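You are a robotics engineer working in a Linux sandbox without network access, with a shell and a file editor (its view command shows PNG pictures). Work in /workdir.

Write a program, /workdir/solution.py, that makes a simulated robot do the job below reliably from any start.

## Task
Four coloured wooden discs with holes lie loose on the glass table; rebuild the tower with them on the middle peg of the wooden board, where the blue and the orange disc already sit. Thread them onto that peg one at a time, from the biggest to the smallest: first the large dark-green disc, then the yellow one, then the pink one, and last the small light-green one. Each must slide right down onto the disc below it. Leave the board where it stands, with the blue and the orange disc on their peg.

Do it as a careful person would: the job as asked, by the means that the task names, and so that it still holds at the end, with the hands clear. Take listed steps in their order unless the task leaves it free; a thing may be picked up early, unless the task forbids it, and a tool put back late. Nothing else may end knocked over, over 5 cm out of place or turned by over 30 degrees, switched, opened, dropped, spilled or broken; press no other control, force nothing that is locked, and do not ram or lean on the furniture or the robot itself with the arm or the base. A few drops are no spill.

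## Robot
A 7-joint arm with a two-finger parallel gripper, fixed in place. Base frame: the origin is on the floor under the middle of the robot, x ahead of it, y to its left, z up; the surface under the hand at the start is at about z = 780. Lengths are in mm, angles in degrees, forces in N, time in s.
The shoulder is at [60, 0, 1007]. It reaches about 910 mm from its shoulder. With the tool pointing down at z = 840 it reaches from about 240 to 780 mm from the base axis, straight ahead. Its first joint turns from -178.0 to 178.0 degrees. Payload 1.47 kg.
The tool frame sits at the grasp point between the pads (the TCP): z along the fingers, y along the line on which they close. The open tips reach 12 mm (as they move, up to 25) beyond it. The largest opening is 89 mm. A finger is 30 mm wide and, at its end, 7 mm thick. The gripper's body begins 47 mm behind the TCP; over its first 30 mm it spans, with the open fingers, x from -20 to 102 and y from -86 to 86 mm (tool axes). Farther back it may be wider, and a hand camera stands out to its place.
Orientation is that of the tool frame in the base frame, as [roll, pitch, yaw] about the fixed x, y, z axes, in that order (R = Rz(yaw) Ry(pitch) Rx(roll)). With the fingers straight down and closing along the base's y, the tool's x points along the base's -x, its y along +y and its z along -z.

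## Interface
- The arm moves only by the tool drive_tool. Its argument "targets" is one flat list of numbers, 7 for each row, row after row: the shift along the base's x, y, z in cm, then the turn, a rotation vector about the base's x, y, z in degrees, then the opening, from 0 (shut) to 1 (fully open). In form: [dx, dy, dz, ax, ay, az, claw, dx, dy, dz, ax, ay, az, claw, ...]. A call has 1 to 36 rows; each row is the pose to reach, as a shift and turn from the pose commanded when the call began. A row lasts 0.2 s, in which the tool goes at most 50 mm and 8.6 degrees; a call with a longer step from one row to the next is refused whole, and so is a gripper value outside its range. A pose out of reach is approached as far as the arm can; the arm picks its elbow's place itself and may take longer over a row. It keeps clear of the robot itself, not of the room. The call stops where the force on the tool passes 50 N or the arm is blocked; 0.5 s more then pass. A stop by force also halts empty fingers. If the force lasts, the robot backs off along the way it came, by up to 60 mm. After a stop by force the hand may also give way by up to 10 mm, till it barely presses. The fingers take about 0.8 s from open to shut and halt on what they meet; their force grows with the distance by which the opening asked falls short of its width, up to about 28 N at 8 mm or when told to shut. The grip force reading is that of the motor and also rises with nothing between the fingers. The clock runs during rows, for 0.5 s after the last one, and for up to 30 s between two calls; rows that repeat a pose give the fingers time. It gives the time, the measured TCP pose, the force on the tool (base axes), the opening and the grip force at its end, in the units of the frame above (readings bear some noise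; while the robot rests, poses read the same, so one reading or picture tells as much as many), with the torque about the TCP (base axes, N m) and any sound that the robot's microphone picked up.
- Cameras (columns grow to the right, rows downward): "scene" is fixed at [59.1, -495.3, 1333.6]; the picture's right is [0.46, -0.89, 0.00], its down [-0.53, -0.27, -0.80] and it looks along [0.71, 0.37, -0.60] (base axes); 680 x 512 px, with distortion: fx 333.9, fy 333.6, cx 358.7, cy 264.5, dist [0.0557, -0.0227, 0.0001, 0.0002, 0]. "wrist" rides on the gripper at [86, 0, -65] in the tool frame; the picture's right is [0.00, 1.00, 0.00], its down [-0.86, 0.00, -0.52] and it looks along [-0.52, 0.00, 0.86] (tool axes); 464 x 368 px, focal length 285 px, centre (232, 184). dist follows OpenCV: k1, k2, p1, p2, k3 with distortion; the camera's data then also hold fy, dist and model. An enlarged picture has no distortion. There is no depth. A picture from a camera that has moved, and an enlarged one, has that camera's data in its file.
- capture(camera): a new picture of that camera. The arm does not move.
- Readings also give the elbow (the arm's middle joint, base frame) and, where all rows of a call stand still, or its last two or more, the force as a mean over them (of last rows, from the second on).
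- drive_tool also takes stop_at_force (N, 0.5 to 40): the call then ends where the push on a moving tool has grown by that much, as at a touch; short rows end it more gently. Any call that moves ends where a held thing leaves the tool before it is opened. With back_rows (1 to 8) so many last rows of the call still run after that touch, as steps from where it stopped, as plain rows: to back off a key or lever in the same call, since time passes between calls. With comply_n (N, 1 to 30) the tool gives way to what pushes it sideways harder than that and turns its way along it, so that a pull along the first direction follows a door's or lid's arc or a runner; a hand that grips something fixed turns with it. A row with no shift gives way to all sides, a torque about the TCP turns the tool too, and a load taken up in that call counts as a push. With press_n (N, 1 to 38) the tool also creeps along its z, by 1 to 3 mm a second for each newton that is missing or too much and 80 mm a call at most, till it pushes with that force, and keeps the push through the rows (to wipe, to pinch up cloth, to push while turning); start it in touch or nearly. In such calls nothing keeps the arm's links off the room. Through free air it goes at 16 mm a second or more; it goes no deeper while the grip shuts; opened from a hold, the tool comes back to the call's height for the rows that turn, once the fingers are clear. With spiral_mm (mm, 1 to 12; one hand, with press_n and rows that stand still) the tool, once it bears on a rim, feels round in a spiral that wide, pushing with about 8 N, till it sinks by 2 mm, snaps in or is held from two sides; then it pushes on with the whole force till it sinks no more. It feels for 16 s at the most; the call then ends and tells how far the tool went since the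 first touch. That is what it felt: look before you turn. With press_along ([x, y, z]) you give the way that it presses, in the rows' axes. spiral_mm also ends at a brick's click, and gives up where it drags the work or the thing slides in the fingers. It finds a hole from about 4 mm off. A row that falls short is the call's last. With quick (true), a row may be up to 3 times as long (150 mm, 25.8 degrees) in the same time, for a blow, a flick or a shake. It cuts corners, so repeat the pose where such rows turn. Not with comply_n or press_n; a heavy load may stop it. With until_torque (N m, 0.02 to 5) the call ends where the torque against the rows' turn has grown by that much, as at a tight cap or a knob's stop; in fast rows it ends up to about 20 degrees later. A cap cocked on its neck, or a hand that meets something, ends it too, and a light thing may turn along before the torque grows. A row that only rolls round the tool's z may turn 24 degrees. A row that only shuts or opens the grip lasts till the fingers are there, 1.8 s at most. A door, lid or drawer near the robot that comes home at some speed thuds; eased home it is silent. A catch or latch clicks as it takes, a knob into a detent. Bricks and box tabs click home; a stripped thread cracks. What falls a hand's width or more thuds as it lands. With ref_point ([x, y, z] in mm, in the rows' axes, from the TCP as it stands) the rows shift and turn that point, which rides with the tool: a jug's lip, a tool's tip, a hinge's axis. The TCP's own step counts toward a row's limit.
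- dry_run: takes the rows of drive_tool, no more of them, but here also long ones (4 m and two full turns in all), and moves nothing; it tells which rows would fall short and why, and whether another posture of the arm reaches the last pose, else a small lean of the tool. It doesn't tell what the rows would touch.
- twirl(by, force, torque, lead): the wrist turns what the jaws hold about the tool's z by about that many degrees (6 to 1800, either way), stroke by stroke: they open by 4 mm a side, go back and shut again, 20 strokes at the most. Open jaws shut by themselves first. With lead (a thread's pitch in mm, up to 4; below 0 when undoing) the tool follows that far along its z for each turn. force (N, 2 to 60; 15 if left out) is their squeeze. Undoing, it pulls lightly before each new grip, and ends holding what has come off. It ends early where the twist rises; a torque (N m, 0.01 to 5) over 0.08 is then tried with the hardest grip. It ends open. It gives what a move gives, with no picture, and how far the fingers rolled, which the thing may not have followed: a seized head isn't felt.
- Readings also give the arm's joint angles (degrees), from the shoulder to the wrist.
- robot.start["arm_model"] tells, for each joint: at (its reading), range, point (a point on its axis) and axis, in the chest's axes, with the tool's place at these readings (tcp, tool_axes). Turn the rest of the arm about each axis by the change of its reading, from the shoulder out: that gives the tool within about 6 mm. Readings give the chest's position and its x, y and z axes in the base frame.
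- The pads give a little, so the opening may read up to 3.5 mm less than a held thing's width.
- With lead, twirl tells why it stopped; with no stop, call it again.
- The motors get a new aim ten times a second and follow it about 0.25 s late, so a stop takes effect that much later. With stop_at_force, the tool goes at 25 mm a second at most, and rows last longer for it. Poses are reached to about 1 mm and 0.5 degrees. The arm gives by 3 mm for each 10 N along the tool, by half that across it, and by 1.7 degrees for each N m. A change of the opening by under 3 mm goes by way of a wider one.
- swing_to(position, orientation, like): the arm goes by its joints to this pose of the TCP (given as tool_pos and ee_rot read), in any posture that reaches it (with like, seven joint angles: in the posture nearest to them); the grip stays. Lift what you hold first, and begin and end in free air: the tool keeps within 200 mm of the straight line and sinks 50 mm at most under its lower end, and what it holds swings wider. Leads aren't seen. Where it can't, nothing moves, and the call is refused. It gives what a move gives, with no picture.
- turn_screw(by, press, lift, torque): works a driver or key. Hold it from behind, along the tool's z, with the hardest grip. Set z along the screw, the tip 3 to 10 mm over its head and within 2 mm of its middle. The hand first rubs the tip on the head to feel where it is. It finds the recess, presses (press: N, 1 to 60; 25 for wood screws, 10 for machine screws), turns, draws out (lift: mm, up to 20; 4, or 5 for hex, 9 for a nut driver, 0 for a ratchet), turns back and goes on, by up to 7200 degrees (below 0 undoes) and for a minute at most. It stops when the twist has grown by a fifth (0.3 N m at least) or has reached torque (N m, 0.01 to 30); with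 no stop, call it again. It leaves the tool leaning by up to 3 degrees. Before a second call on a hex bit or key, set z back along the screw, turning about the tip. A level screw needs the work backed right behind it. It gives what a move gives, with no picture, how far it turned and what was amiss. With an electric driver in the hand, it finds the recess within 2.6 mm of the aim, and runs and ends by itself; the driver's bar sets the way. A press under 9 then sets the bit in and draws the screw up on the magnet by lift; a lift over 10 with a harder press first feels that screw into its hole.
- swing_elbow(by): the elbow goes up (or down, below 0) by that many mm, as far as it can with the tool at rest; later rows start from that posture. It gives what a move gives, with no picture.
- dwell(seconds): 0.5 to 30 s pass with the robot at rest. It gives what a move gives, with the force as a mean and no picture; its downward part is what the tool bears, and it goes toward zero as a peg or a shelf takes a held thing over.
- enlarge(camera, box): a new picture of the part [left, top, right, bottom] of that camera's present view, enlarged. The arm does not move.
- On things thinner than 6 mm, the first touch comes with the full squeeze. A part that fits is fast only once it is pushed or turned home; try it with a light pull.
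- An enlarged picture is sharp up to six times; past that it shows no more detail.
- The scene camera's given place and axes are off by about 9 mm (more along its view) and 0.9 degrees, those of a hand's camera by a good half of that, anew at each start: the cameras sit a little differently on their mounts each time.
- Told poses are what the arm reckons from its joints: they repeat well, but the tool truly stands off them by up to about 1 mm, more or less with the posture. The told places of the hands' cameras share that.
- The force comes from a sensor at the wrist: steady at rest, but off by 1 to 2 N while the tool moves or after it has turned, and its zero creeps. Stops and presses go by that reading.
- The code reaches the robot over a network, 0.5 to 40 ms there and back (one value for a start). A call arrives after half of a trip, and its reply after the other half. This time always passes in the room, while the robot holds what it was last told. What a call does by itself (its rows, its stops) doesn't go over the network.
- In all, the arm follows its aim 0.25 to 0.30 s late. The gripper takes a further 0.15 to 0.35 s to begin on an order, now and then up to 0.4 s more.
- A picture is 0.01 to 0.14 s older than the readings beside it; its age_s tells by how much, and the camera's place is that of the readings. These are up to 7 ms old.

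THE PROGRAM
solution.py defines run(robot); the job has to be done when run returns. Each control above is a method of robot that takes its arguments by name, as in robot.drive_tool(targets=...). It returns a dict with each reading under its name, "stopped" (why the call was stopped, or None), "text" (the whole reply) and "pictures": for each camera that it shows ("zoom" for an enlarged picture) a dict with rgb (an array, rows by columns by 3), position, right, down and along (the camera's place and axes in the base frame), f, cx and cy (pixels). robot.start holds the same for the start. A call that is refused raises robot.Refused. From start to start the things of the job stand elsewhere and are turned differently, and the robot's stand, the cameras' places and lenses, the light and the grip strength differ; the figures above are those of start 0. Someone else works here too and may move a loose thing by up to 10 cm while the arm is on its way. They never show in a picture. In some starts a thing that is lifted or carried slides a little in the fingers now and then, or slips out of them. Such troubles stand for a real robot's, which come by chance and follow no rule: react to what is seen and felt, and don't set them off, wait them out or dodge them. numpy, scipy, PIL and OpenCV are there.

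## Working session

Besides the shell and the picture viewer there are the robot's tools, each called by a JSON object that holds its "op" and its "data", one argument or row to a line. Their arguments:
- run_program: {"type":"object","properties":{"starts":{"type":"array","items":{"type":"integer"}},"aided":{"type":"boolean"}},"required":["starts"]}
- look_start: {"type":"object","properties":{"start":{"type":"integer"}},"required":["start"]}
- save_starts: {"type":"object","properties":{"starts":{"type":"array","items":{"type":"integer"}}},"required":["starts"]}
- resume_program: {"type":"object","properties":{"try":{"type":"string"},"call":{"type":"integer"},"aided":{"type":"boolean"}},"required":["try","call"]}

Start 0 reads:
t: 0.0
tool_pos: [379.0, -120.1, 1076.2]
ee_rot: [179.9, 0.0, 179.9]
force: [0.0, 0.0, 0.0]
moment: [0.0, 0.0, 0.0]
finger_gap: 88.9
gripper_force: 0.0
joint angles: [-92.0, -47.5, 46.1, 122.0, 32.2, 94.4, 125.8]
elbow: [104.0, 189.9, 1232.0]
chest position: [-0.0, -0.2, 1007.1]
chest axes: [[1.0, -0.0002, 0.0], [0.0002, 1.0, 0.0], [0.0, 0.0, 1.0]]
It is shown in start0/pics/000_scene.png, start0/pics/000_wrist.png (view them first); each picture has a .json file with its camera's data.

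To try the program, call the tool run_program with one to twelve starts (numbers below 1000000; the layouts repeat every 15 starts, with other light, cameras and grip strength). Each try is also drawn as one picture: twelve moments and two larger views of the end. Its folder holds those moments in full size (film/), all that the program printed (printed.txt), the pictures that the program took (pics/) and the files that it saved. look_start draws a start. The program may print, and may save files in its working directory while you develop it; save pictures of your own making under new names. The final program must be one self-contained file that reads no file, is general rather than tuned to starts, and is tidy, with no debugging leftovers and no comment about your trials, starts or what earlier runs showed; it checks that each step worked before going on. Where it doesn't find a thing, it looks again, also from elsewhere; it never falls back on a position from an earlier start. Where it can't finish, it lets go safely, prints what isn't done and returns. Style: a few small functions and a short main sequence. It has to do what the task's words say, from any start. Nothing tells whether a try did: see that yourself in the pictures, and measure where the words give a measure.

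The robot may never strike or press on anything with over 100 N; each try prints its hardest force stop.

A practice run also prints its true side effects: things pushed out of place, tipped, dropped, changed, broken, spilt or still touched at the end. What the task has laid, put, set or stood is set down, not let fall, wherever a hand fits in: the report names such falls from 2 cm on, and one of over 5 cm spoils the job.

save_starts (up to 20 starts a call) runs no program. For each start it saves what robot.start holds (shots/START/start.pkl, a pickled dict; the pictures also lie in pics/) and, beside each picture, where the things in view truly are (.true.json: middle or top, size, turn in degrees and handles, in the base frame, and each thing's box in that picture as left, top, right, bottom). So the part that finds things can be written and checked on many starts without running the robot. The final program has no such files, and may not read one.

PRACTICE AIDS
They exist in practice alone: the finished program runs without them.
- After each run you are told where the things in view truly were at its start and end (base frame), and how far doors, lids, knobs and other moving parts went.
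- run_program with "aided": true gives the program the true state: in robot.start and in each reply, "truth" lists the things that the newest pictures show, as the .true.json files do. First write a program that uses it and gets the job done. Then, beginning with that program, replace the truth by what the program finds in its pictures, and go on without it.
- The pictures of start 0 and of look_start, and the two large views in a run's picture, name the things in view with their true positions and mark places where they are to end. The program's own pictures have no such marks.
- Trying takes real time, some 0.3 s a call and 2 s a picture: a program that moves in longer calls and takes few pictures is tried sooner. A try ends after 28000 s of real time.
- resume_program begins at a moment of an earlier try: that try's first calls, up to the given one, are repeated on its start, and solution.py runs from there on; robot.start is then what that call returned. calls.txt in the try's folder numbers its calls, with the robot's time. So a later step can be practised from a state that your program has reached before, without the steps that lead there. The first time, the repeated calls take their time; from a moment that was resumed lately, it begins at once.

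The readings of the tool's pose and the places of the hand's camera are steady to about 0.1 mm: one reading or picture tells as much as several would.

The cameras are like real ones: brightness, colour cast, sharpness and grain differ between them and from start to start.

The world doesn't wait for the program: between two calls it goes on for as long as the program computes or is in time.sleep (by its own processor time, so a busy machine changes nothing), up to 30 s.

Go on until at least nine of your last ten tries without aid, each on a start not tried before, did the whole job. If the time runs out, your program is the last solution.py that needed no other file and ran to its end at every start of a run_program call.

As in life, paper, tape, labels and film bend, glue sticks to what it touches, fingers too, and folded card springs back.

```bash
cd /workdir; ls -laR . | head -50; cat start0/pics/*.json; nproc; python -c "import cv2,scipy,numpy;print(cv2.__version__,scipy.__version__,numpy.__version__)"
```

```text
.:
total 16
drwxr-xr-x  4 agent agent 4096 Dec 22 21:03 .
drwxr-xr-x 22 root  root  4096 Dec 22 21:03 ..
drwxr-xr-x  2 agent agent 4096 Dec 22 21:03 pics
drwxr-xr-x  3 agent agent 4096 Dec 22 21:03 start0

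./pics:
total 8
drwxr-xr-x 2 agent agent 4096 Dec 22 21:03 .
drwxr-xr-x 4 agent agent 4096 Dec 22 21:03 ..

./start0:
total 12
drwxr-xr-x 3 agent agent 4096 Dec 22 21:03 .
drwxr-xr-x 4 agent agent 4096 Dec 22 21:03 ..
drwxr-xr-x 2 agent agent 4096 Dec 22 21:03 pics

./start0/pics:
total 724
drwxr-xr-x 2 agent agent   4096 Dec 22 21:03 .
drwxr-xr-x 3 agent agent   4096 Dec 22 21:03 ..
-rw-r--r-- 1 agent agent    274 Jan  1  1970 000_scene.json
-rw-r--r-- 1 agent agent 496311 Jan  1  1970 000_scene.png
-rw-r--r-- 1 agent agent    194 Jan  1  1970 000_wrist.json
-rw-r--r-- 1 agent agent 223293 Jan  1  1970 000_wrist.png
{"position": [59.1, -495.3, 1333.6], "right": [0.4574, -0.8892, 0.0], "down": [-0.5336, -0.2745, -0.7999], "along": [0.7113, 0.3659, -0.6001], "f": 333.9, "cx": 358.7, "cy": 264.5, "fy": 333.6, "dist": [0.0557, -0.0227, 0.0001, 0.0002, 0], "model": "radial", "age_s": 0.045}{"position": [292.1, -119.3, 1140.7], "right": [0.0011, 1.0, 0.0031], "down": [0.8559, -0.0025, 0.5172], "along": [0.5172, 0.0021, -0.8559], "f": 285.2, "cx": 232.0, "cy": 184.0, "age_s": 0.027}2
4.12.0 1.16.1 2.3.5
```

View /workdir/start0/pics/000_scene.png

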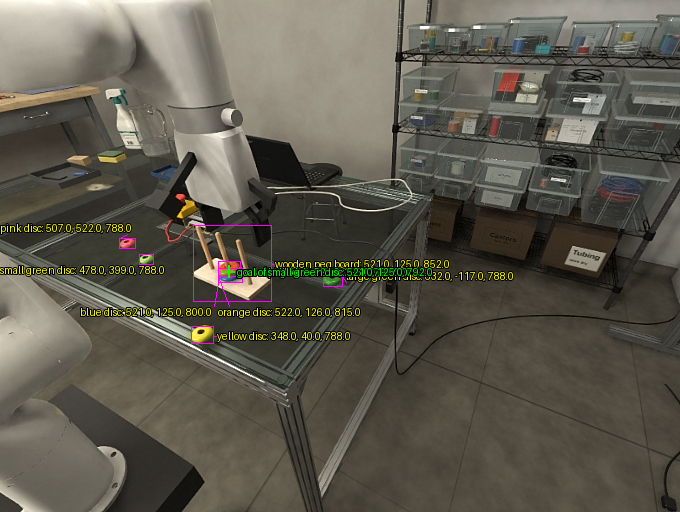

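View /workdir/start0/pics/000_wrist.png

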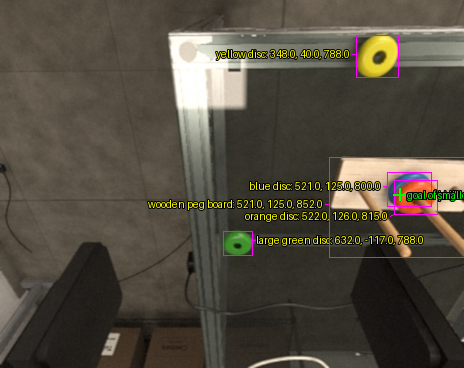

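{"op": "save_starts", "data": {
  "starts": [0,1,2,3,4,5,6,7,8,9,10,11,12,13,14]
}}

```text
shots/0: start.pkl, pics/000_scene.true.json, pics/000_wrist.true.json
shots/1: start.pkl, pics/000_scene.true.json, pics/000_wrist.true.json
shots/2: start.pkl, pics/000_scene.true.json, pics/000_wrist.true.json
shots/3: start.pkl, pics/000_scene.true.json, pics/000_wrist.true.json
shots/4: start.pkl, pics/000_scene.true.json, pics/000_wrist.true.json
shots/5: start.pkl, pics/000_scene.true.json, pics/000_wrist.true.json
shots/6: start.pkl, pics/000_scene.true.json, pics/000_wrist.true.json
shots/7: start.pkl, pics/000_scene.true.json, pics/000_wrist.true.json
shots/8: start.pkl, pics/000_scene.true.json, pics/000_wrist.true.json
shots/9: start.pkl, pics/000_scene.true.json, pics/000_wrist.true.json
shots/10: start.pkl, pics/000_scene.true.json, pics/000_wrist.true.json
shots/11: start.pkl, pics/000_scene.true.json, pics/000_wrist.true.json
shots/12: start.pkl, pics/000_scene.true.json, pics/000_wrist.true.json
shots/13: start.pkl, pics/000_scene.true.json, pics/000_wrist.true.json
shots/14: start.pkl, pics/000_scene.true.json, pics/000_wrist.true.json
```

```bash
cd /workdir; ls -R shots | head -30; ls pics; cat shots/0/pics/*.true.json; python -c "
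import pickle
d=pickle.load(open('shots/0/start.pkl','rb'))
for k,v in d.items():
    if k!='pictures': print(k,v)
for k,v in d['pictures'].items(): print(k,{a:(b if a!='rgb' else b.shape) for a,b in v.items()})
"
```

```text
shots:
0
1
10
11
12
13
14
2
3
4
5
6
7
8
9

shots/0:
pics
start.pkl

shots/0/pics:
000_scene.json
000_scene.png
000_scene.true.json
000_wrist.json
000_wrist.png
000_wrist.true.json

shots/1:
{"time_s": 0.0, "things": [{"name": "large green disc", "centre": [632.0, -117.0, 788.0], "size": [49.0, 49.0, 15.0], "yaw": -147.0, "tilt": 0, "foot_top_z": [780.0, 795.0], "box": [323, 272, 342, 286]}, {"name": "middle peg", "top": [521.0, 125.0, 792.0], "size": [4.0, 4.0], "yaw": -92.0}, {"name": "yellow disc", "centre": [348.0, 40.0, 788.0], "size": [44.0, 44.0, 15.0], "yaw": 32.0, "tilt": 0, "foot_top_z": [780.0, 795.0], "box": [191, 326, 213, 343]}, {"name": "pink disc", "centre": [507.0, 522.0, 788.0], "size": [40.0, 40.0, 15.0], "yaw": -157.0, "tilt": 0, "foot_top_z": [780.0, 795.0], "box": [119, 238, 135, 248]}, {"name": "small green disc", "centre": [478.0, 399.0, 788.0], "size": [35.0, 35.0, 15.0], "yaw": 42.0, "tilt": 0, "foot_top_z": [780.0, 795.0], "box": [139, 254, 153, 264]}, {"name": "orange disc", "centre": [522.0, 126.0, 815.0], "size": [54.0, 54.0, 15.0], "yaw": -73.0, "tilt": 0, "foot_top_z": [808.0, 823.0], "box": [218, 261, 240, 276]}, {"name": "blue disc", "centre": [521.0, 125.0, 800.0], "size": [58.0, 58.0, 15.0], "yaw": -90.0, "tilt": 0, "foot_top_z": [792.0, 808.0], "box": [218, 268, 242, 282]}, {"name": "wooden peg board", "centre": [521.0, 125.0, 852.0], "size": [201.0, 79.0, 145.0], "yaw": -92.0, "tilt": 0, "foot_top_z": [780.0, 925.0], "box": [193, 225, 271, 301]}]}{"time_s": 0.0, "things": [{"name": "large green disc", "centre":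 [632.0, -117.0, 788.0], "size": [49.0, 49.0, 15.0], "yaw": -147.0, "tilt": 0, "foot_top_z": [780.0, 795.0], "box": [223, 231, 252, 255]}, {"name": "middle peg", "top": [521.0, 125.0, 792.0], "size": [4.0, 4.0], "yaw": -92.0}, {"name": "yellow disc", "centre": [348.0, 40.0, 788.0], "size": [44.0, 44.0, 15.0], "yaw": 32.0, "tilt": 0, "foot_top_z": [780.0, 795.0], "box": [356, 35, 398, 77]}, {"name": "pink disc", "centre": [507.0, 522.0, 788.0], "size": [40.0, 40.0, 15.0], "yaw": -157.0, "tilt": 0, "foot_top_z": [780.0, 795.0]}, {"name": "small green disc", "centre": [478.0, 399.0, 788.0], "size": [35.0, 35.0, 15.0], "yaw": 42.0, "tilt": 0, "foot_top_z": [780.0, 795.0]}, {"name": "orange disc", "centre": [522.0, 126.0, 815.0], "size": [54.0, 54.0, 15.0], "yaw": -73.0, "tilt": 0, "foot_top_z": [808.0, 823.0], "box": [394, 180, 437, 214]}, {"name": "blue disc", "centre": [521.0, 125.0, 800.0], "size": [58.0, 58.0, 15.0], "yaw": -90.0, "tilt": 0, "foot_top_z": [792.0, 808.0], "box": [387, 172, 431, 206]}, {"name": "wooden peg board", "centre": [521.0, 125.0, 852.0], "size": [201.0, 79.0, 145.0], "yaw": -92.0, "tilt": 0, "foot_top_z": [780.0, 925.0], "box": [329, 157, 464, 257]}]}stopped None
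text t: 0.0
tool_pos: [379.0, -120.1, 1076.2]
ee_rot: [179.9, 0.0, 179.9]
force: [0.0, 0.0, 0.0]
moment: [0.0, 0.0, 0.0]
finger_gap: 88.9
gripper_force: 0.0
joint angles: [-92.0, -47.5, 46.1, 122.0, 32.2, 94.4, 125.8]
elbow: [104.0, 189.9, 1232.0]
chest position: [-0.0, -0.2, 1007.1]
chest axes: [[1.0, -0.0002, 0.0], [0.0002, 1.0, 0.0], [0.0, 0.0, 1.0]]
t 0.0
tool_pos [379.0, -120.1, 1076.2]
ee_rot [179.9, 0.0, 179.9]
force [0.0, 0.0, 0.0]
moment [0.0, 0.0, 0.0]
finger_gap 88.9
gripper_force 0.0
joint angles [-92.0, -47.5, 46.1, 122.0, 32.2, 94.4, 125.8]
elbow [104.0, 189.9, 1232.0]
chest position [-0.0, -0.2, 1007.1]
chest axes [[1.0, -0.0002, 0.0], [0.0002, 1.0, 0.0], [0.0, 0.0, 1.0]]
arm_model {'at': [-91.98, -47.46, 46.06, 122.01, 32.21, 94.44, 125.84], 'range': [[-175.0, 175.0], [-116.0, 118.0], [-175.0, 175.0], [-3.0, 181.0], [-175.0, 175.0], [-95.0, 178.0], [-175.0, 175.0]], 'point': [[60.0, 0.0, 0.0], [60.0, 0.0, 0.0], [67.5, 215.8, 198.1], [104.4, 189.8, 224.9], [334.6, -59.1, 316.1], [334.6, -59.1, 316.1], [379.0, -120.5, 219.0]], 'axis': [[0.0, 0.0, 1.0], [0.9994, -0.0346, 0.0], [0.0255, 0.7364, 0.6761], [0.7103, 0.4626, -0.5306], [0.583, -0.809, 0.0752], [0.8112, 0.5847, 0.0011], [-0.0005, 0.0025, -1.0]], 'slides': [False, False, False, False, False, False, False], 'tcp': [379.0, -120.2, 69.2], 'tool_axes': [[-1.0, 0.001, 0.0005], [0.001, 1.0, 0.0025], [-0.0005, 0.0025, -1.0]]}
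scene {'position': array([  59.1, -495.3, 1333.6]), 'right': array([ 0.4574, -0.8892,  0.    ]), 'down': array([-0.5336, -0.2745, -0.7999]), 'along': array([ 0.7113,  0.3659, -0.6001]), 'f': 333.9, 'cx': 358.7, 'cy': 264.5, 'fy': 333.6, 'dist': array([ 0.0557, -0.0227,  0.0001,  0.0002,  0.    ]), 'model': 'radial', 'age_s': 0.045, 'rgb': (512, 680, 3)}
wrist {'position': array([ 292.1, -119.3, 1140.7]), 'right': array([0.0011, 1.    , 0.0031]), 'down': array([ 0.8559, -0.0025,  0.5172]), 'along': array([ 0.5172,  0.0021, -0.8559]), 'f': 285.2, 'cx': 232.0, 'cy': 184.0, 'age_s': 0.027, 'rgb': (368, 464, 3)}
```

```bash
cd /workdir; python -c "
import pickle,json
import numpy as np
from PIL import Image
for s in range(15):
    d=pickle.load(open(f'shots/{s}/start.pkl','rb'))
    t=json.load(open(f'shots/{s}/pics/000_scene.true.json'))
    print(s,d['tool_pos'],d['ee_rot'],d['joint angles'],d['chest position'],d['pictures']['scene']['position'],d['pictures']['scene']['f'],d['pictures']['wrist']['f'])
    for th in t['things']:
        print('    ',th['name'],th.get('centre',th.get('top')),th['size'],th['yaw'],th.get('foot_top_z'), round(np.hypot(*th.get('centre',th.get('top'))[:2])))
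for cam in ['scene','wrist']:
    ims=[pickle.load(open(f'shots/{s}/start.pkl','rb'))['pictures'][cam]['rgb'] for s in range(15)]
    ims.append(ims[0]*0)
    if cam=='scene':
        Image.fromarray(np.vstack([np.hstack(ims[i*3:i*3+3]) for i in range(3)])).save('m_scene_a.png')
        Image.fromarray(np.vstack([np.hstack(ims[i*3:i*3+3]) for i in range(3,5)])).save('m_scene_b.png')
    else:
        Image.fromarray(np.vstack([np.hstack(ims[i*4:i*4+4]) for i in range(4)])).save('m_wrist.png')
"
```

```text
0 [379.0, -120.1, 1076.2] [179.9, 0.0, 179.9] [-92.0, -47.5, 46.1, 122.0, 32.2, 94.4, 125.8] [-0.0, -0.2, 1007.1] [  59.1 -495.3 1333.6] 333.9 285.2
     large green disc [632.0, -117.0, 788.0] [49.0, 49.0, 15.0] -147.0 [780.0, 795.0] 643
     middle peg [521.0, 125.0, 792.0] [4.0, 4.0] -92.0 None 536
     yellow disc [348.0, 40.0, 788.0] [44.0, 44.0, 15.0] 32.0 [780.0, 795.0] 350
     pink disc [507.0, 522.0, 788.0] [40.0, 40.0, 15.0] -157.0 [780.0, 795.0] 728
     small green disc [478.0, 399.0, 788.0] [35.0, 35.0, 15.0] 42.0 [780.0, 795.0] 623
     orange disc [522.0, 126.0, 815.0] [54.0, 54.0, 15.0] -73.0 [808.0, 823.0] 537
     blue disc [521.0, 125.0, 800.0] [58.0, 58.0, 15.0] -90.0 [792.0, 808.0] 536
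     wooden peg board [521.0, 125.0, 852.0] [201.0, 79.0, 145.0] -92.0 [780.0, 925.0] 536
1 [448.6, 289.0, 1003.3] [-179.9, 0.0, -180.0] [33.6, 1.6, 3.1, 109.0, -0.1, 69.4, -143.3] [0.1, 0.1, 1007.1] [  55.1 -490.3 1334.7] 350.9 285.2
     large green disc [689.0, -178.0, 788.0] [49.0, 49.0, 15.0] 161.0 [780.0, 795.0] 712
     middle peg [571.0, 75.0, 792.0] [4.0, 4.0] -92.0 None 576
     yellow disc [494.0, -144.0, 788.0] [44.0, 44.0, 15.0] 15.0 [780.0, 795.0] 515
     pink disc [567.0, 436.0, 788.0] [40.0, 40.0, 15.0] -165.0 [780.0, 795.0] 715
     small green disc [399.0, 296.0, 788.0] [35.0, 35.0, 15.0] 131.0 [780.0, 795.0] 497
     orange disc [572.0, 76.0, 815.0] [54.0, 54.0, 15.0] -73.0 [808.0, 823.0] 577Traceback (most recent call last):
  File "<string>", line 10, in <module>
    print('    ',th['name'],th.get('centre',th.get('top')),th['size'],th['yaw'],th.get('foot_top_z'), round(np.hypot(*th.get('centre',th.get('top'))[:2])))
                                                           ~~^^^^^^^^
KeyError: 'size'
```

View /workdir/m_scene_a.png

```text
The path /workdir/m_scene_a.png does not exist. Please provide a valid path.
```

View /workdir/m_wrist.png

```text
The path /workdir/m_wrist.png does not exist. Please provide a valid path.
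```

```bash
cd /workdir; python -c "
import pickle,json
import numpy as np
from PIL import Image
for s in range(15):
    d=pickle.load(open(f'shots/{s}/start.pkl','rb'))
    t=json.load(open(f'shots/{s}/pics/000_scene.true.json'))
    print(s,d['tool_pos'],d['ee_rot'],d['joint angles'],d['chest position'],d['pictures']['scene']['position'],d['pictures']['scene']['f'],d['pictures']['wrist']['f'])
    for th in t['things']:
        if 'size' not in th: print('    ',th); continue
        print('    ',th['name'],th.get('centre',th.get('top')),th['size'],th['yaw'],th.get('foot_top_z'), round(np.hypot(*th.get('centre',th.get('top'))[:2])))
for cam in ['scene','wrist']:
    ims=[pickle.load(open(f'shots/{s}/start.pkl','rb'))['pictures'][cam]['rgb'] for s in range(15)]
    ims.append(ims[0]*0)
    if cam=='scene':
        Image.fromarray(np.vstack([np.hstack(ims[i*3:i*3+3]) for i in range(3)])).save('m_scene_a.png')
        Image.fromarray(np.vstack([np.hstack(ims[i*3:i*3+3]) for i in range(3,5)])).save('m_scene_b.png')
    else:
        Image.fromarray(np.vstack([np.hstack(ims[i*4:i*4+4]) for i in range(4)])).save('m_wrist.png')
"
```

```text
0 [379.0, -120.1, 1076.2] [179.9, 0.0, 179.9] [-92.0, -47.5, 46.1, 122.0, 32.2, 94.4, 125.8] [-0.0, -0.2, 1007.1] [  59.1 -495.3 1333.6] 333.9 285.2
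     large green disc [632.0, -117.0, 788.0] [49.0, 49.0, 15.0] -147.0 [780.0, 795.0] 643
     middle peg [521.0, 125.0, 792.0] [4.0, 4.0] -92.0 None 536
     yellow disc [348.0, 40.0, 788.0] [44.0, 44.0, 15.0] 32.0 [780.0, 795.0] 350
     pink disc [507.0, 522.0, 788.0] [40.0, 40.0, 15.0] -157.0 [780.0, 795.0] 728
     small green disc [478.0, 399.0, 788.0] [35.0, 35.0, 15.0] 42.0 [780.0, 795.0] 623
     orange disc [522.0, 126.0, 815.0] [54.0, 54.0, 15.0] -73.0 [808.0, 823.0] 537
     blue disc [521.0, 125.0, 800.0] [58.0, 58.0, 15.0] -90.0 [792.0, 808.0] 536
     wooden peg board [521.0, 125.0, 852.0] [201.0, 79.0, 145.0] -92.0 [780.0, 925.0] 536
1 [448.6, 289.0, 1003.3] [-179.9, 0.0, -180.0] [33.6, 1.6, 3.1, 109.0, -0.1, 69.4, -143.3] [0.1, 0.1, 1007.1] [  55.1 -490.3 1334.7] 350.9 285.2
     large green disc [689.0, -178.0, 788.0] [49.0, 49.0, 15.0] 161.0 [780.0, 795.0] 712
     middle peg [571.0, 75.0, 792.0] [4.0, 4.0] -92.0 None 576
     yellow disc [494.0, -144.0, 788.0] [44.0, 44.0, 15.0] 15.0 [780.0, 795.0] 515
     pink disc [567.0, 436.0, 788.0] [40.0, 40.0, 15.0] -165.0 [780.0, 795.0] 715
     small green disc [399.0, 296.0, 788.0] [35.0, 35.0, 15.0] 131.0 [780.0, 795.0] 497
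     orange disc [572.0, 76.0, 815.0] [54.0, 54.0, 15.0] -73.0 [808.0, 823.0] 577
     {'name': 'terminal cover', 'centre': [703.0, 317.0, 816.0], 'handles': [[695.0, 316.0, 816.0]], 'moves': 'turns', 'axis': [-0.02, 1.0, 0.0], 'pivot': [711.0, 323.0, 816.0], 'now': -0.0, 'shut_open': [0.0, 85.0], 'box': [409, 231, 430, 244]}
     blue disc [571.0, 75.0, 800.0] [58.0, 58.0, 15.0] -90.0 [792.0, 808.0] 576
     wooden peg board [571.0, 75.0, 852.0] [201.0, 79.0, 145.0] -92.0 [780.0, 925.0] 576
     {'name': 'red stop button', 'centre': [731.0, 423.0, 869.0], 'handles': [[731.0, 423.0, 874.0]], 'moves': 'slides', 'axis': [0.0, 0.0, -1.0], 'now': 0.0, 'shut_open': [0.0, 4.0], 'box': [403, 205, 416, 214]}
     power unit [773.0, 364.0, 818.0] [220.0, 319.0, 78.0] -90.0 [779.0, 857.0] 854
     black capacitor [835.0, 408.0, 863.0] [30.0, 30.0, 55.0] -90.0 [835.0, 890.0] 929
2 [215.5, 329.1, 1012.2] [-180.0, 0.1, 180.0] [65.3, -21.9, -0.5, 131.1, -0.3, 70.8, -115.0] [-0.0, 0.0, 1006.9] [ 402.2  642.8 1331. ] 296.4 285.2
     large green disc [616.0, 30.0, 788.0] [49.0, 49.0, 15.0] -160.0 [780.0, 795.0] 617
     middle peg [521.0, 175.0, 792.0] [4.0, 4.0] -92.0 None 550
     yellow disc [356.0, 150.0, 788.0] [44.0, 44.0, 15.0] -21.0 [780.0, 795.0] 386
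     pink disc [471.0, 548.0, 788.0] [40.0, 40.0, 15.0] 59.0 [780.0, 795.0] 723
     small green disc [449.0, 342.0, 788.0] [35.0, 35.0, 15.0] -17.0 [780.0, 795.0] 564
     orange disc [522.0, 176.0, 815.0] [54.0, 54.0, 15.0] -73.0 [808.0, 823.0] 551
     blue disc [521.0, 175.0, 800.0] [58.0, 58.0, 15.0] -90.0 [792.0, 808.0] 550
     wooden peg board [521.0, 175.0, 852.0] [201.0, 79.0, 145.0] -92.0 [780.0, 925.0] 550
3 [432.6, 284.2, 1030.9] [180.0, 0.0, -180.0] [36.8, -2.0, 0.6, 108.6, 0.0, 73.3, -142.7] [0.1, 0.0, 1006.9] [  57.4 -494.8 1332.1] 281.6 285.2
     large green disc [658.0, 5.0, 788.0] [49.0, 49.0, 15.0] 130.0 [780.0, 795.0] 658
     middle peg [471.0, 175.0, 792.0] [4.0, 4.0] -92.0 None 502
     yellow disc [327.0, -32.0, 788.0] [44.0, 44.0, 15.0] -154.0 [780.0, 795.0] 329
     pink disc [423.0, 562.0, 788.0] [40.0, 40.0, 15.0] -26.0 [780.0, 795.0] 703
     small green disc [371.0, 418.0, 788.0] [35.0, 35.0, 15.0] 176.0 [780.0, 795.0] 559
     orange disc [472.0, 176.0, 815.0] [54.0, 54.0, 15.0] -73.0 [808.0, 823.0] 504
     blue disc [471.0, 175.0, 800.0] [58.0, 58.0, 15.0] -90.0 [792.0, 808.0] 502
     wooden peg board [471.0, 175.0, 852.0] [201.0, 79.0, 145.0] -92.0 [780.0, 925.0] 502
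     {'name': 'terminal cover', 'centre': [603.0, 417.0, 816.0], 'handles': [[595.0, 416.0, 816.0]], 'moves': 'turns', 'axis': [-0.02, 1.0, 0.0], 'pivot': [611.0, 423.0, 816.0], 'now': -0.0, 'shut_open': [0.0, 85.0], 'box': [228, 168, 246, 178]}
     {'name': 'red stop button', 'centre': [631.0, 523.0, 869.0], 'handles': [[631.0, 523.0, 874.0]], 'moves': 'slides', 'axis': [0.0, 0.0, -1.0], 'now': 0.0, 'shut_open': [0.0, 4.0], 'box': [214, 143, 226, 153]}
     power unit [673.0, 464.0, 818.0] [220.0, 319.0, 78.0] -90.0 [779.0, 857.0] 817
     black capacitor [735.0, 508.0, 863.0] [30.0, 30.0, 55.0] -90.0 [835.0, 890.0] 893
     {'name': 'mains cord', 'centre': [723.0, 79.0, 783.0], 'corners': [[748.0, -172.0, 767.0], [585.0, 357.0, 815.0], [585.0, 357.0, 815.0], [745.0, -174.0, 744.0]], 'top_z': 815.0, 'box': [245, 180, 398, 239]}
4 [379.8, 96.2, 1096.8] [-180.0, 0.0, 179.9] [67.8, -36.6, -35.0, 120.8, -20.1, 90.5, -141.8] [-0.1, 0.0, 1006.9] [  53.9  641.1 1333.1] 297.0 285.2
     large green disc [688.0, -70.0, 788.0] [49.0, 49.0, 15.0] 78.0 [780.0, 795.0] 692
     middle peg [471.0, 175.0, 792.0] [4.0, 4.0] -92.0 None 502
     yellow disc [349.0, -109.0, 788.0] [44.0, 44.0, 15.0] -173.0 [780.0, 795.0] 366
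     pink disc [390.0, 463.0, 788.0] [40.0, 40.0, 15.0] 130.0 [780.0, 795.0] 605
     small green disc [333.0, 331.0, 788.0] [35.0, 35.0, 15.0] -174.0 [780.0, 795.0] 470
     orange disc [472.0, 176.0, 815.0] [54.0, 54.0, 15.0] -73.0 [808.0, 823.0] 504
     blue disc [471.0, 175.0, 800.0] [58.0, 58.0, 15.0] -90.0 [792.0, 808.0] 502
     wooden peg board [471.0, 175.0, 852.0] [201.0, 79.0, 145.0] -92.0 [780.0, 925.0] 502
5 [377.3, 268.4, 1069.6] [-180.0, 0.0, 180.0] [43.7, -12.4, -3.1, 113.1, -0.7, 79.2, -139.2] [0.0, -0.0, 1006.9] [ 218.7 -638.3 1336.3] 325.1 285.2
     large green disc [634.0, 69.0, 788.0] [49.0, 49.0, 15.0] 157.0 [780.0, 795.0] 638
     middle peg [521.0, 125.0, 792.0] [4.0, 4.0] -92.0 None 536
     yellow disc [392.0, -65.0, 788.0] [44.0, 44.0, 15.0] 163.0 [780.0, 795.0] 397
     pink disc [500.0, 539.0, 788.0] [40.0, 40.0, 15.0] -92.0 [780.0, 795.0] 735
     small green disc [465.0, 356.0, 788.0] [35.0, 35.0, 15.0] 15.0 [780.0, 795.0] 586
     orange disc [522.0, 126.0, 815.0] [54.0, 54.0, 15.0] -73.0 [808.0, 823.0] 537
     blue disc [521.0, 125.0, 800.0] [58.0, 58.0, 15.0] -90.0 [792.0, 808.0] 536
     wooden peg board [521.0, 125.0, 852.0] [201.0, 79.0, 145.0] -92.0 [780.0, 925.0] 536
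     {'name': 'terminal cover', 'centre': [653.0, 367.0, 816.0], 'handles': [[645.0, 366.0, 816.0]], 'moves': 'turns', 'axis': [-0.02, 1.0, 0.0], 'pivot': [661.0, 373.0, 816.0], 'now': -0.0, 'shut_open': [0.0, 85.0], 'box': [513, 297, 527, 310]}
     {'name': 'red stop button', 'centre': [681.0, 473.0, 869.0], 'handles': [[681.0, 473.0, 874.0]], 'moves': 'slides', 'axis': [0.0, 0.0, -1.0], 'now': 0.0, 'shut_open': [0.0, 4.0], 'box': [514, 272, 527, 281]}
6 [157.4, 346.5, 1067.9] [180.0, 0.0, 179.9] [74.2, -23.1, 0.1, 123.0, 0.0, 80.1, -105.6] [0.1, -0.0, 1006.9] [ 398.8  499.4 1488.6] 280.5 285.2
     large green disc [680.0, 107.0, 788.0] [49.0, 49.0, 15.0] -75.0 [780.0, 795.0] 688
     middle peg [471.0, 175.0, 792.0] [4.0, 4.0] -92.0 None 502
     yellow disc [395.0, 19.0, 788.0] [44.0, 44.0, 15.0] -25.0 [780.0, 795.0] 395
     pink disc [430.0, 573.0, 788.0] [40.0, 40.0, 15.0] 109.0 [780.0, 795.0] 716
     small green disc [396.0, 475.0, 788.0] [35.0, 35.0, 15.0] -76.0 [780.0, 795.0] 618
     orange disc [472.0, 176.0, 815.0] [54.0, 54.0, 15.0] -73.0 [808.0, 823.0] 504
     blue disc [471.0, 175.0, 800.0] [58.0, 58.0, 15.0] -90.0 [792.0, 808.0] 502
     wooden peg board [471.0, 175.0, 852.0] [201.0, 79.0, 145.0] -92.0 [780.0, 925.0] 502
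7 [384.2, -73.2, 1104.6] [-180.0, -0.1, 180.0] [-34.0, -28.9, 15.4, 120.2, 7.4, 88.0, 159.4] [-0.1, -0.0, 1007.1] [  55.9 -639.6 1336.9] 330.0 285.2
     large green disc [762.0, 18.0, 788.0] [49.0, 49.0, 15.0] -63.0 [780.0, 795.0] 762
     middle peg [521.0, 125.0, 792.0] [4.0, 4.0] -92.0 None 536
     yellow disc [463.0, -31.0, 788.0] [44.0, 44.0, 15.0] 135.0 [780.0, 795.0] 464
     pink disc [518.0, 454.0, 788.0] [40.0, 40.0, 15.0] -145.0 [780.0, 795.0] 689
     small green disc [446.0, 366.0, 788.0] [35.0, 35.0, 15.0] -99.0 [780.0, 795.0] 577
     orange disc [522.0, 126.0, 815.0] [54.0, 54.0, 15.0] -73.0 [808.0, 823.0] 537
     blue disc [521.0, 125.0, 800.0] [58.0, 58.0, 15.0] -90.0 [792.0, 808.0] 536
     wooden peg board [521.0, 125.0, 852.0] [201.0, 79.0, 145.0] -92.0 [780.0, 925.0] 536
8 [463.5, 30.6, 1101.4] [-180.0, 0.0, 179.9] [84.4, -35.7, -57.0, 107.7, -29.4, 93.2, -148.7] [0.1, 0.0, 1007.1] [ 224.  -639.  1336.1] 302.7 285.2
     large green disc [653.0, -53.0, 788.0] [49.0, 49.0, 15.0] 159.0 [780.0, 795.0] 655
     middle peg [521.0, 125.0, 792.0] [4.0, 4.0] -92.0 None 536
     yellow disc [451.0, -134.0, 788.0] [44.0, 44.0, 15.0] -69.0 [780.0, 795.0] 470
     pink disc [495.0, 455.0, 788.0] [40.0, 40.0, 15.0] -109.0 [780.0, 795.0] 672
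     small green disc [413.0, 371.0, 788.0] [35.0, 35.0, 15.0] -108.0 [780.0, 795.0] 555
     orange disc [522.0, 126.0, 815.0] [54.0, 54.0, 15.0] -73.0 [808.0, 823.0] 537
     blue disc [521.0, 125.0, 800.0] [58.0, 58.0, 15.0] -90.0 [792.0, 808.0] 536
     wooden peg board [521.0, 125.0, 852.0] [201.0, 79.0, 145.0] -92.0 [780.0, 925.0] 536
     {'name': 'mains cord', 'centre': [773.0, 29.0, 783.0], 'corners': [[798.0, -222.0, 767.0], [635.0, 307.0, 815.0], [635.0, 307.0, 815.0], [795.0, -224.0, 744.0]], 'top_z': 815.0, 'box': [378, 281, 524, 396]}
9 [375.5, 22.6, 1075.3] [-179.9, 0.0, -180.0] [77.5, -54.7, -43.5, 125.2, -34.7, 98.7, -137.2] [-0.1, 0.1, 1006.7] [  53.5  642.4 1491.6] 319.3 285.2
     large green disc [720.0, -2.0, 788.0] [49.0, 49.0, 15.0] 33.0 [780.0, 795.0] 720
     middle peg [471.0, 175.0, 792.0] [4.0, 4.0] -92.0 None 502
     yellow disc [408.0, -39.0, 788.0] [44.0, 44.0, 15.0] 102.0 [780.0, 795.0] 410
     pink disc [438.0, 521.0, 788.0] [40.0, 40.0, 15.0] -137.0 [780.0, 795.0] 681
     small green disc [296.0, 398.0, 788.0] [35.0, 35.0, 15.0] 92.0 [780.0, 795.0] 496
     orange disc [472.0, 176.0, 815.0] [54.0, 54.0, 15.0] -73.0 [808.0, 823.0] 504
     blue disc [471.0, 175.0, 800.0] [58.0, 58.0, 15.0] -90.0 [792.0, 808.0] 502
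     wooden peg board [471.0, 175.0, 852.0] [201.0, 79.0, 145.0] -92.0 [780.0, 925.0] 502
10 [259.8, 370.4, 1019.8] [180.0, 0.0, -180.0] [61.9, -10.9, -0.2, 119.9, 0.0, 71.0, -118.3] [-0.0, -0.0, 1007.2] [ 398.7  495.1 1329.6] 323.8 285.2
     large green disc [667.0, 99.0, 788.0] [49.0, 49.0, 15.0] 155.0 [780.0, 795.0] 674
     middle peg [571.0, 125.0, 792.0] [4.0, 4.0] -92.0 None 585
     yellow disc [532.0, -58.0, 788.0] [44.0, 44.0, 15.0] 154.0 [780.0, 795.0] 535
     pink disc [555.0, 501.0, 788.0] [40.0, 40.0, 15.0] -59.0 [780.0, 795.0] 748
     small green disc [440.0, 285.0, 788.0] [35.0, 35.0, 15.0] -109.0 [780.0, 795.0] 524
     orange disc [572.0, 126.0, 815.0] [54.0, 54.0, 15.0] -73.0 [808.0, 823.0] 586
11 [435.6, -49.3, 1027.3] [-179.9, 0.1, 179.9] [75.2, -51.4, -57.4, 123.2, -41.3, 90.6, -149.6] [0.2, 0.0, 1007.0] [  53.6  640.7 1493.5] 285.8 285.2
     large green disc [724.0, -73.0, 788.0] [49.0, 49.0, 15.0] -139.0 [780.0, 795.0] 728
     middle peg [521.0, 175.0, 792.0] [4.0, 4.0] -92.0 None 550
     yellow disc [373.0, -84.0, 788.0] [44.0, 44.0, 15.0] 80.0 [780.0, 795.0] 382
     pink disc [514.0, 475.0, 788.0] [40.0, 40.0, 15.0] -139.0 [780.0, 795.0] 700
     small green disc [433.0, 426.0, 788.0] [35.0, 35.0, 15.0] -102.0 [780.0, 795.0] 607
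     orange disc [522.0, 176.0, 815.0] [54.0, 54.0, 15.0] -73.0 [808.0, 823.0] 551
     blue disc [521.0, 175.0, 800.0] [58.0, 58.0, 15.0] -90.0 [792.0, 808.0] 550
     wooden peg board [521.0, 175.0, 852.0] [201.0, 79.0, 145.0] -92.0 [780.0, 925.0] 550
     {'name': 'mains cord', 'centre': [773.0, 79.0, 783.0], 'corners': [[798.0, -172.0, 767.0], [635.0, 357.0, 815.0], [635.0, 357.0, 815.0], [795.0, -174.0, 744.0]], 'top_z': 815.0, 'box': [202, 243, 272, 346]}
12 [458.4, -44.8, 1036.3] [-180.0, 0.2, 180.0] [78.0, -46.1, -60.6, 118.3, -39.0, 88.9, -152.0] [-0.0, -0.1, 1007.0] [  57.   645.9 1491.5] 297.7 285.2
     large green disc [736.0, -37.0, 788.0] [49.0, 49.0, 15.0] 94.0 [780.0, 795.0] 737
     middle peg [521.0, 75.0, 792.0] [4.0, 4.0] -92.0 None 526
     yellow disc [399.0, -100.0, 788.0] [44.0, 44.0, 15.0] -145.0 [780.0, 795.0] 411
     pink disc [517.0, 489.0, 788.0] [40.0, 40.0, 15.0] 103.0 [780.0, 795.0] 712
     small green disc [358.0, 372.0, 788.0] [35.0, 35.0, 15.0] -116.0 [780.0, 795.0] 516
     orange disc [522.0, 76.0, 815.0] [54.0, 54.0, 15.0] -73.0 [808.0, 823.0] 528
     blue disc [521.0, 75.0, 800.0] [58.0, 58.0, 15.0] -90.0 [792.0, 808.0] 526
     wooden peg board [521.0, 75.0, 852.0] [201.0, 79.0, 145.0] -92.0 [780.0, 925.0] 526
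     {'name': 'mains cord', 'centre': [773.0, -21.0, 783.0], 'corners': [[798.0, -272.0, 767.0], [635.0, 257.0, 815.0], [635.0, 257.0, 815.0], [795.0, -274.0, 744.0]], 'top_z': 815.0, 'box': [375, 172, 461, 237]}
13 [391.5, -14.1, 1076.4] [179.9, -0.1, 180.0] [81.3, -59.8, -47.0, 121.8, -40.5, 103.7, -138.4] [0.0, -0.1, 1007.1] [ 224.4  496.5 1489.8] 279.9 285.2
     large green disc [573.0, 128.0, 788.0] [49.0, 49.0, 15.0] -3.0 [780.0, 795.0] 587
     middle peg [471.0, 175.0, 792.0] [4.0, 4.0] -92.0 None 502
     yellow disc [378.0, 67.0, 788.0] [44.0, 44.0, 15.0] 17.0 [780.0, 795.0] 384
     pink disc [452.0, 553.0, 788.0] [40.0, 40.0, 15.0] 176.0 [780.0, 795.0] 714
     small green disc [331.0, 458.0, 788.0] [35.0, 35.0, 15.0] -169.0 [780.0, 795.0] 565
     orange disc [472.0, 176.0, 815.0] [54.0, 54.0, 15.0] -73.0 [808.0, 823.0] 504
     blue disc [471.0, 175.0, 800.0] [58.0, 58.0, 15.0] -90.0 [792.0, 808.0] 502
     wooden peg board [471.0, 175.0, 852.0] [201.0, 79.0, 145.0] -92.0 [780.0, 925.0] 502
14 [445.7, -123.8, 1110.9] [-180.0, 0.0, 180.0] [-43.0, -14.8, 21.3, 107.5, 5.3, 86.3, 157.3] [-0.1, 0.1, 1007.0] [ 223.1  640.5 1333.3] 310.6 285.2
     large green disc [610.0, 25.0, 788.0] [49.0, 49.0, 15.0] 109.0 [780.0, 795.0] 611
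     middle peg [471.0, 175.0, 792.0] [4.0, 4.0] -92.0 None 502
     yellow disc [394.0, -85.0, 788.0] [44.0, 44.0, 15.0] -109.0 [780.0, 795.0] 403
     pink disc [459.0, 511.0, 788.0] [40.0, 40.0, 15.0] -79.0 [780.0, 795.0] 687
     small green disc [311.0, 413.0, 788.0] [35.0, 35.0, 15.0] -69.0 [780.0, 795.0] 517
     orange disc [472.0, 176.0, 815.0] [54.0, 54.0, 15.0] -73.0 [808.0, 823.0] 504
     blue disc [471.0, 175.0, 800.0] [58.0, 58.0, 15.0] -90.0 [792.0, 808.0] 502
     wooden peg board [471.0, 175.0, 852.0] [201.0, 79.0, 145.0] -92.0 [780.0, 925.0] 502
```

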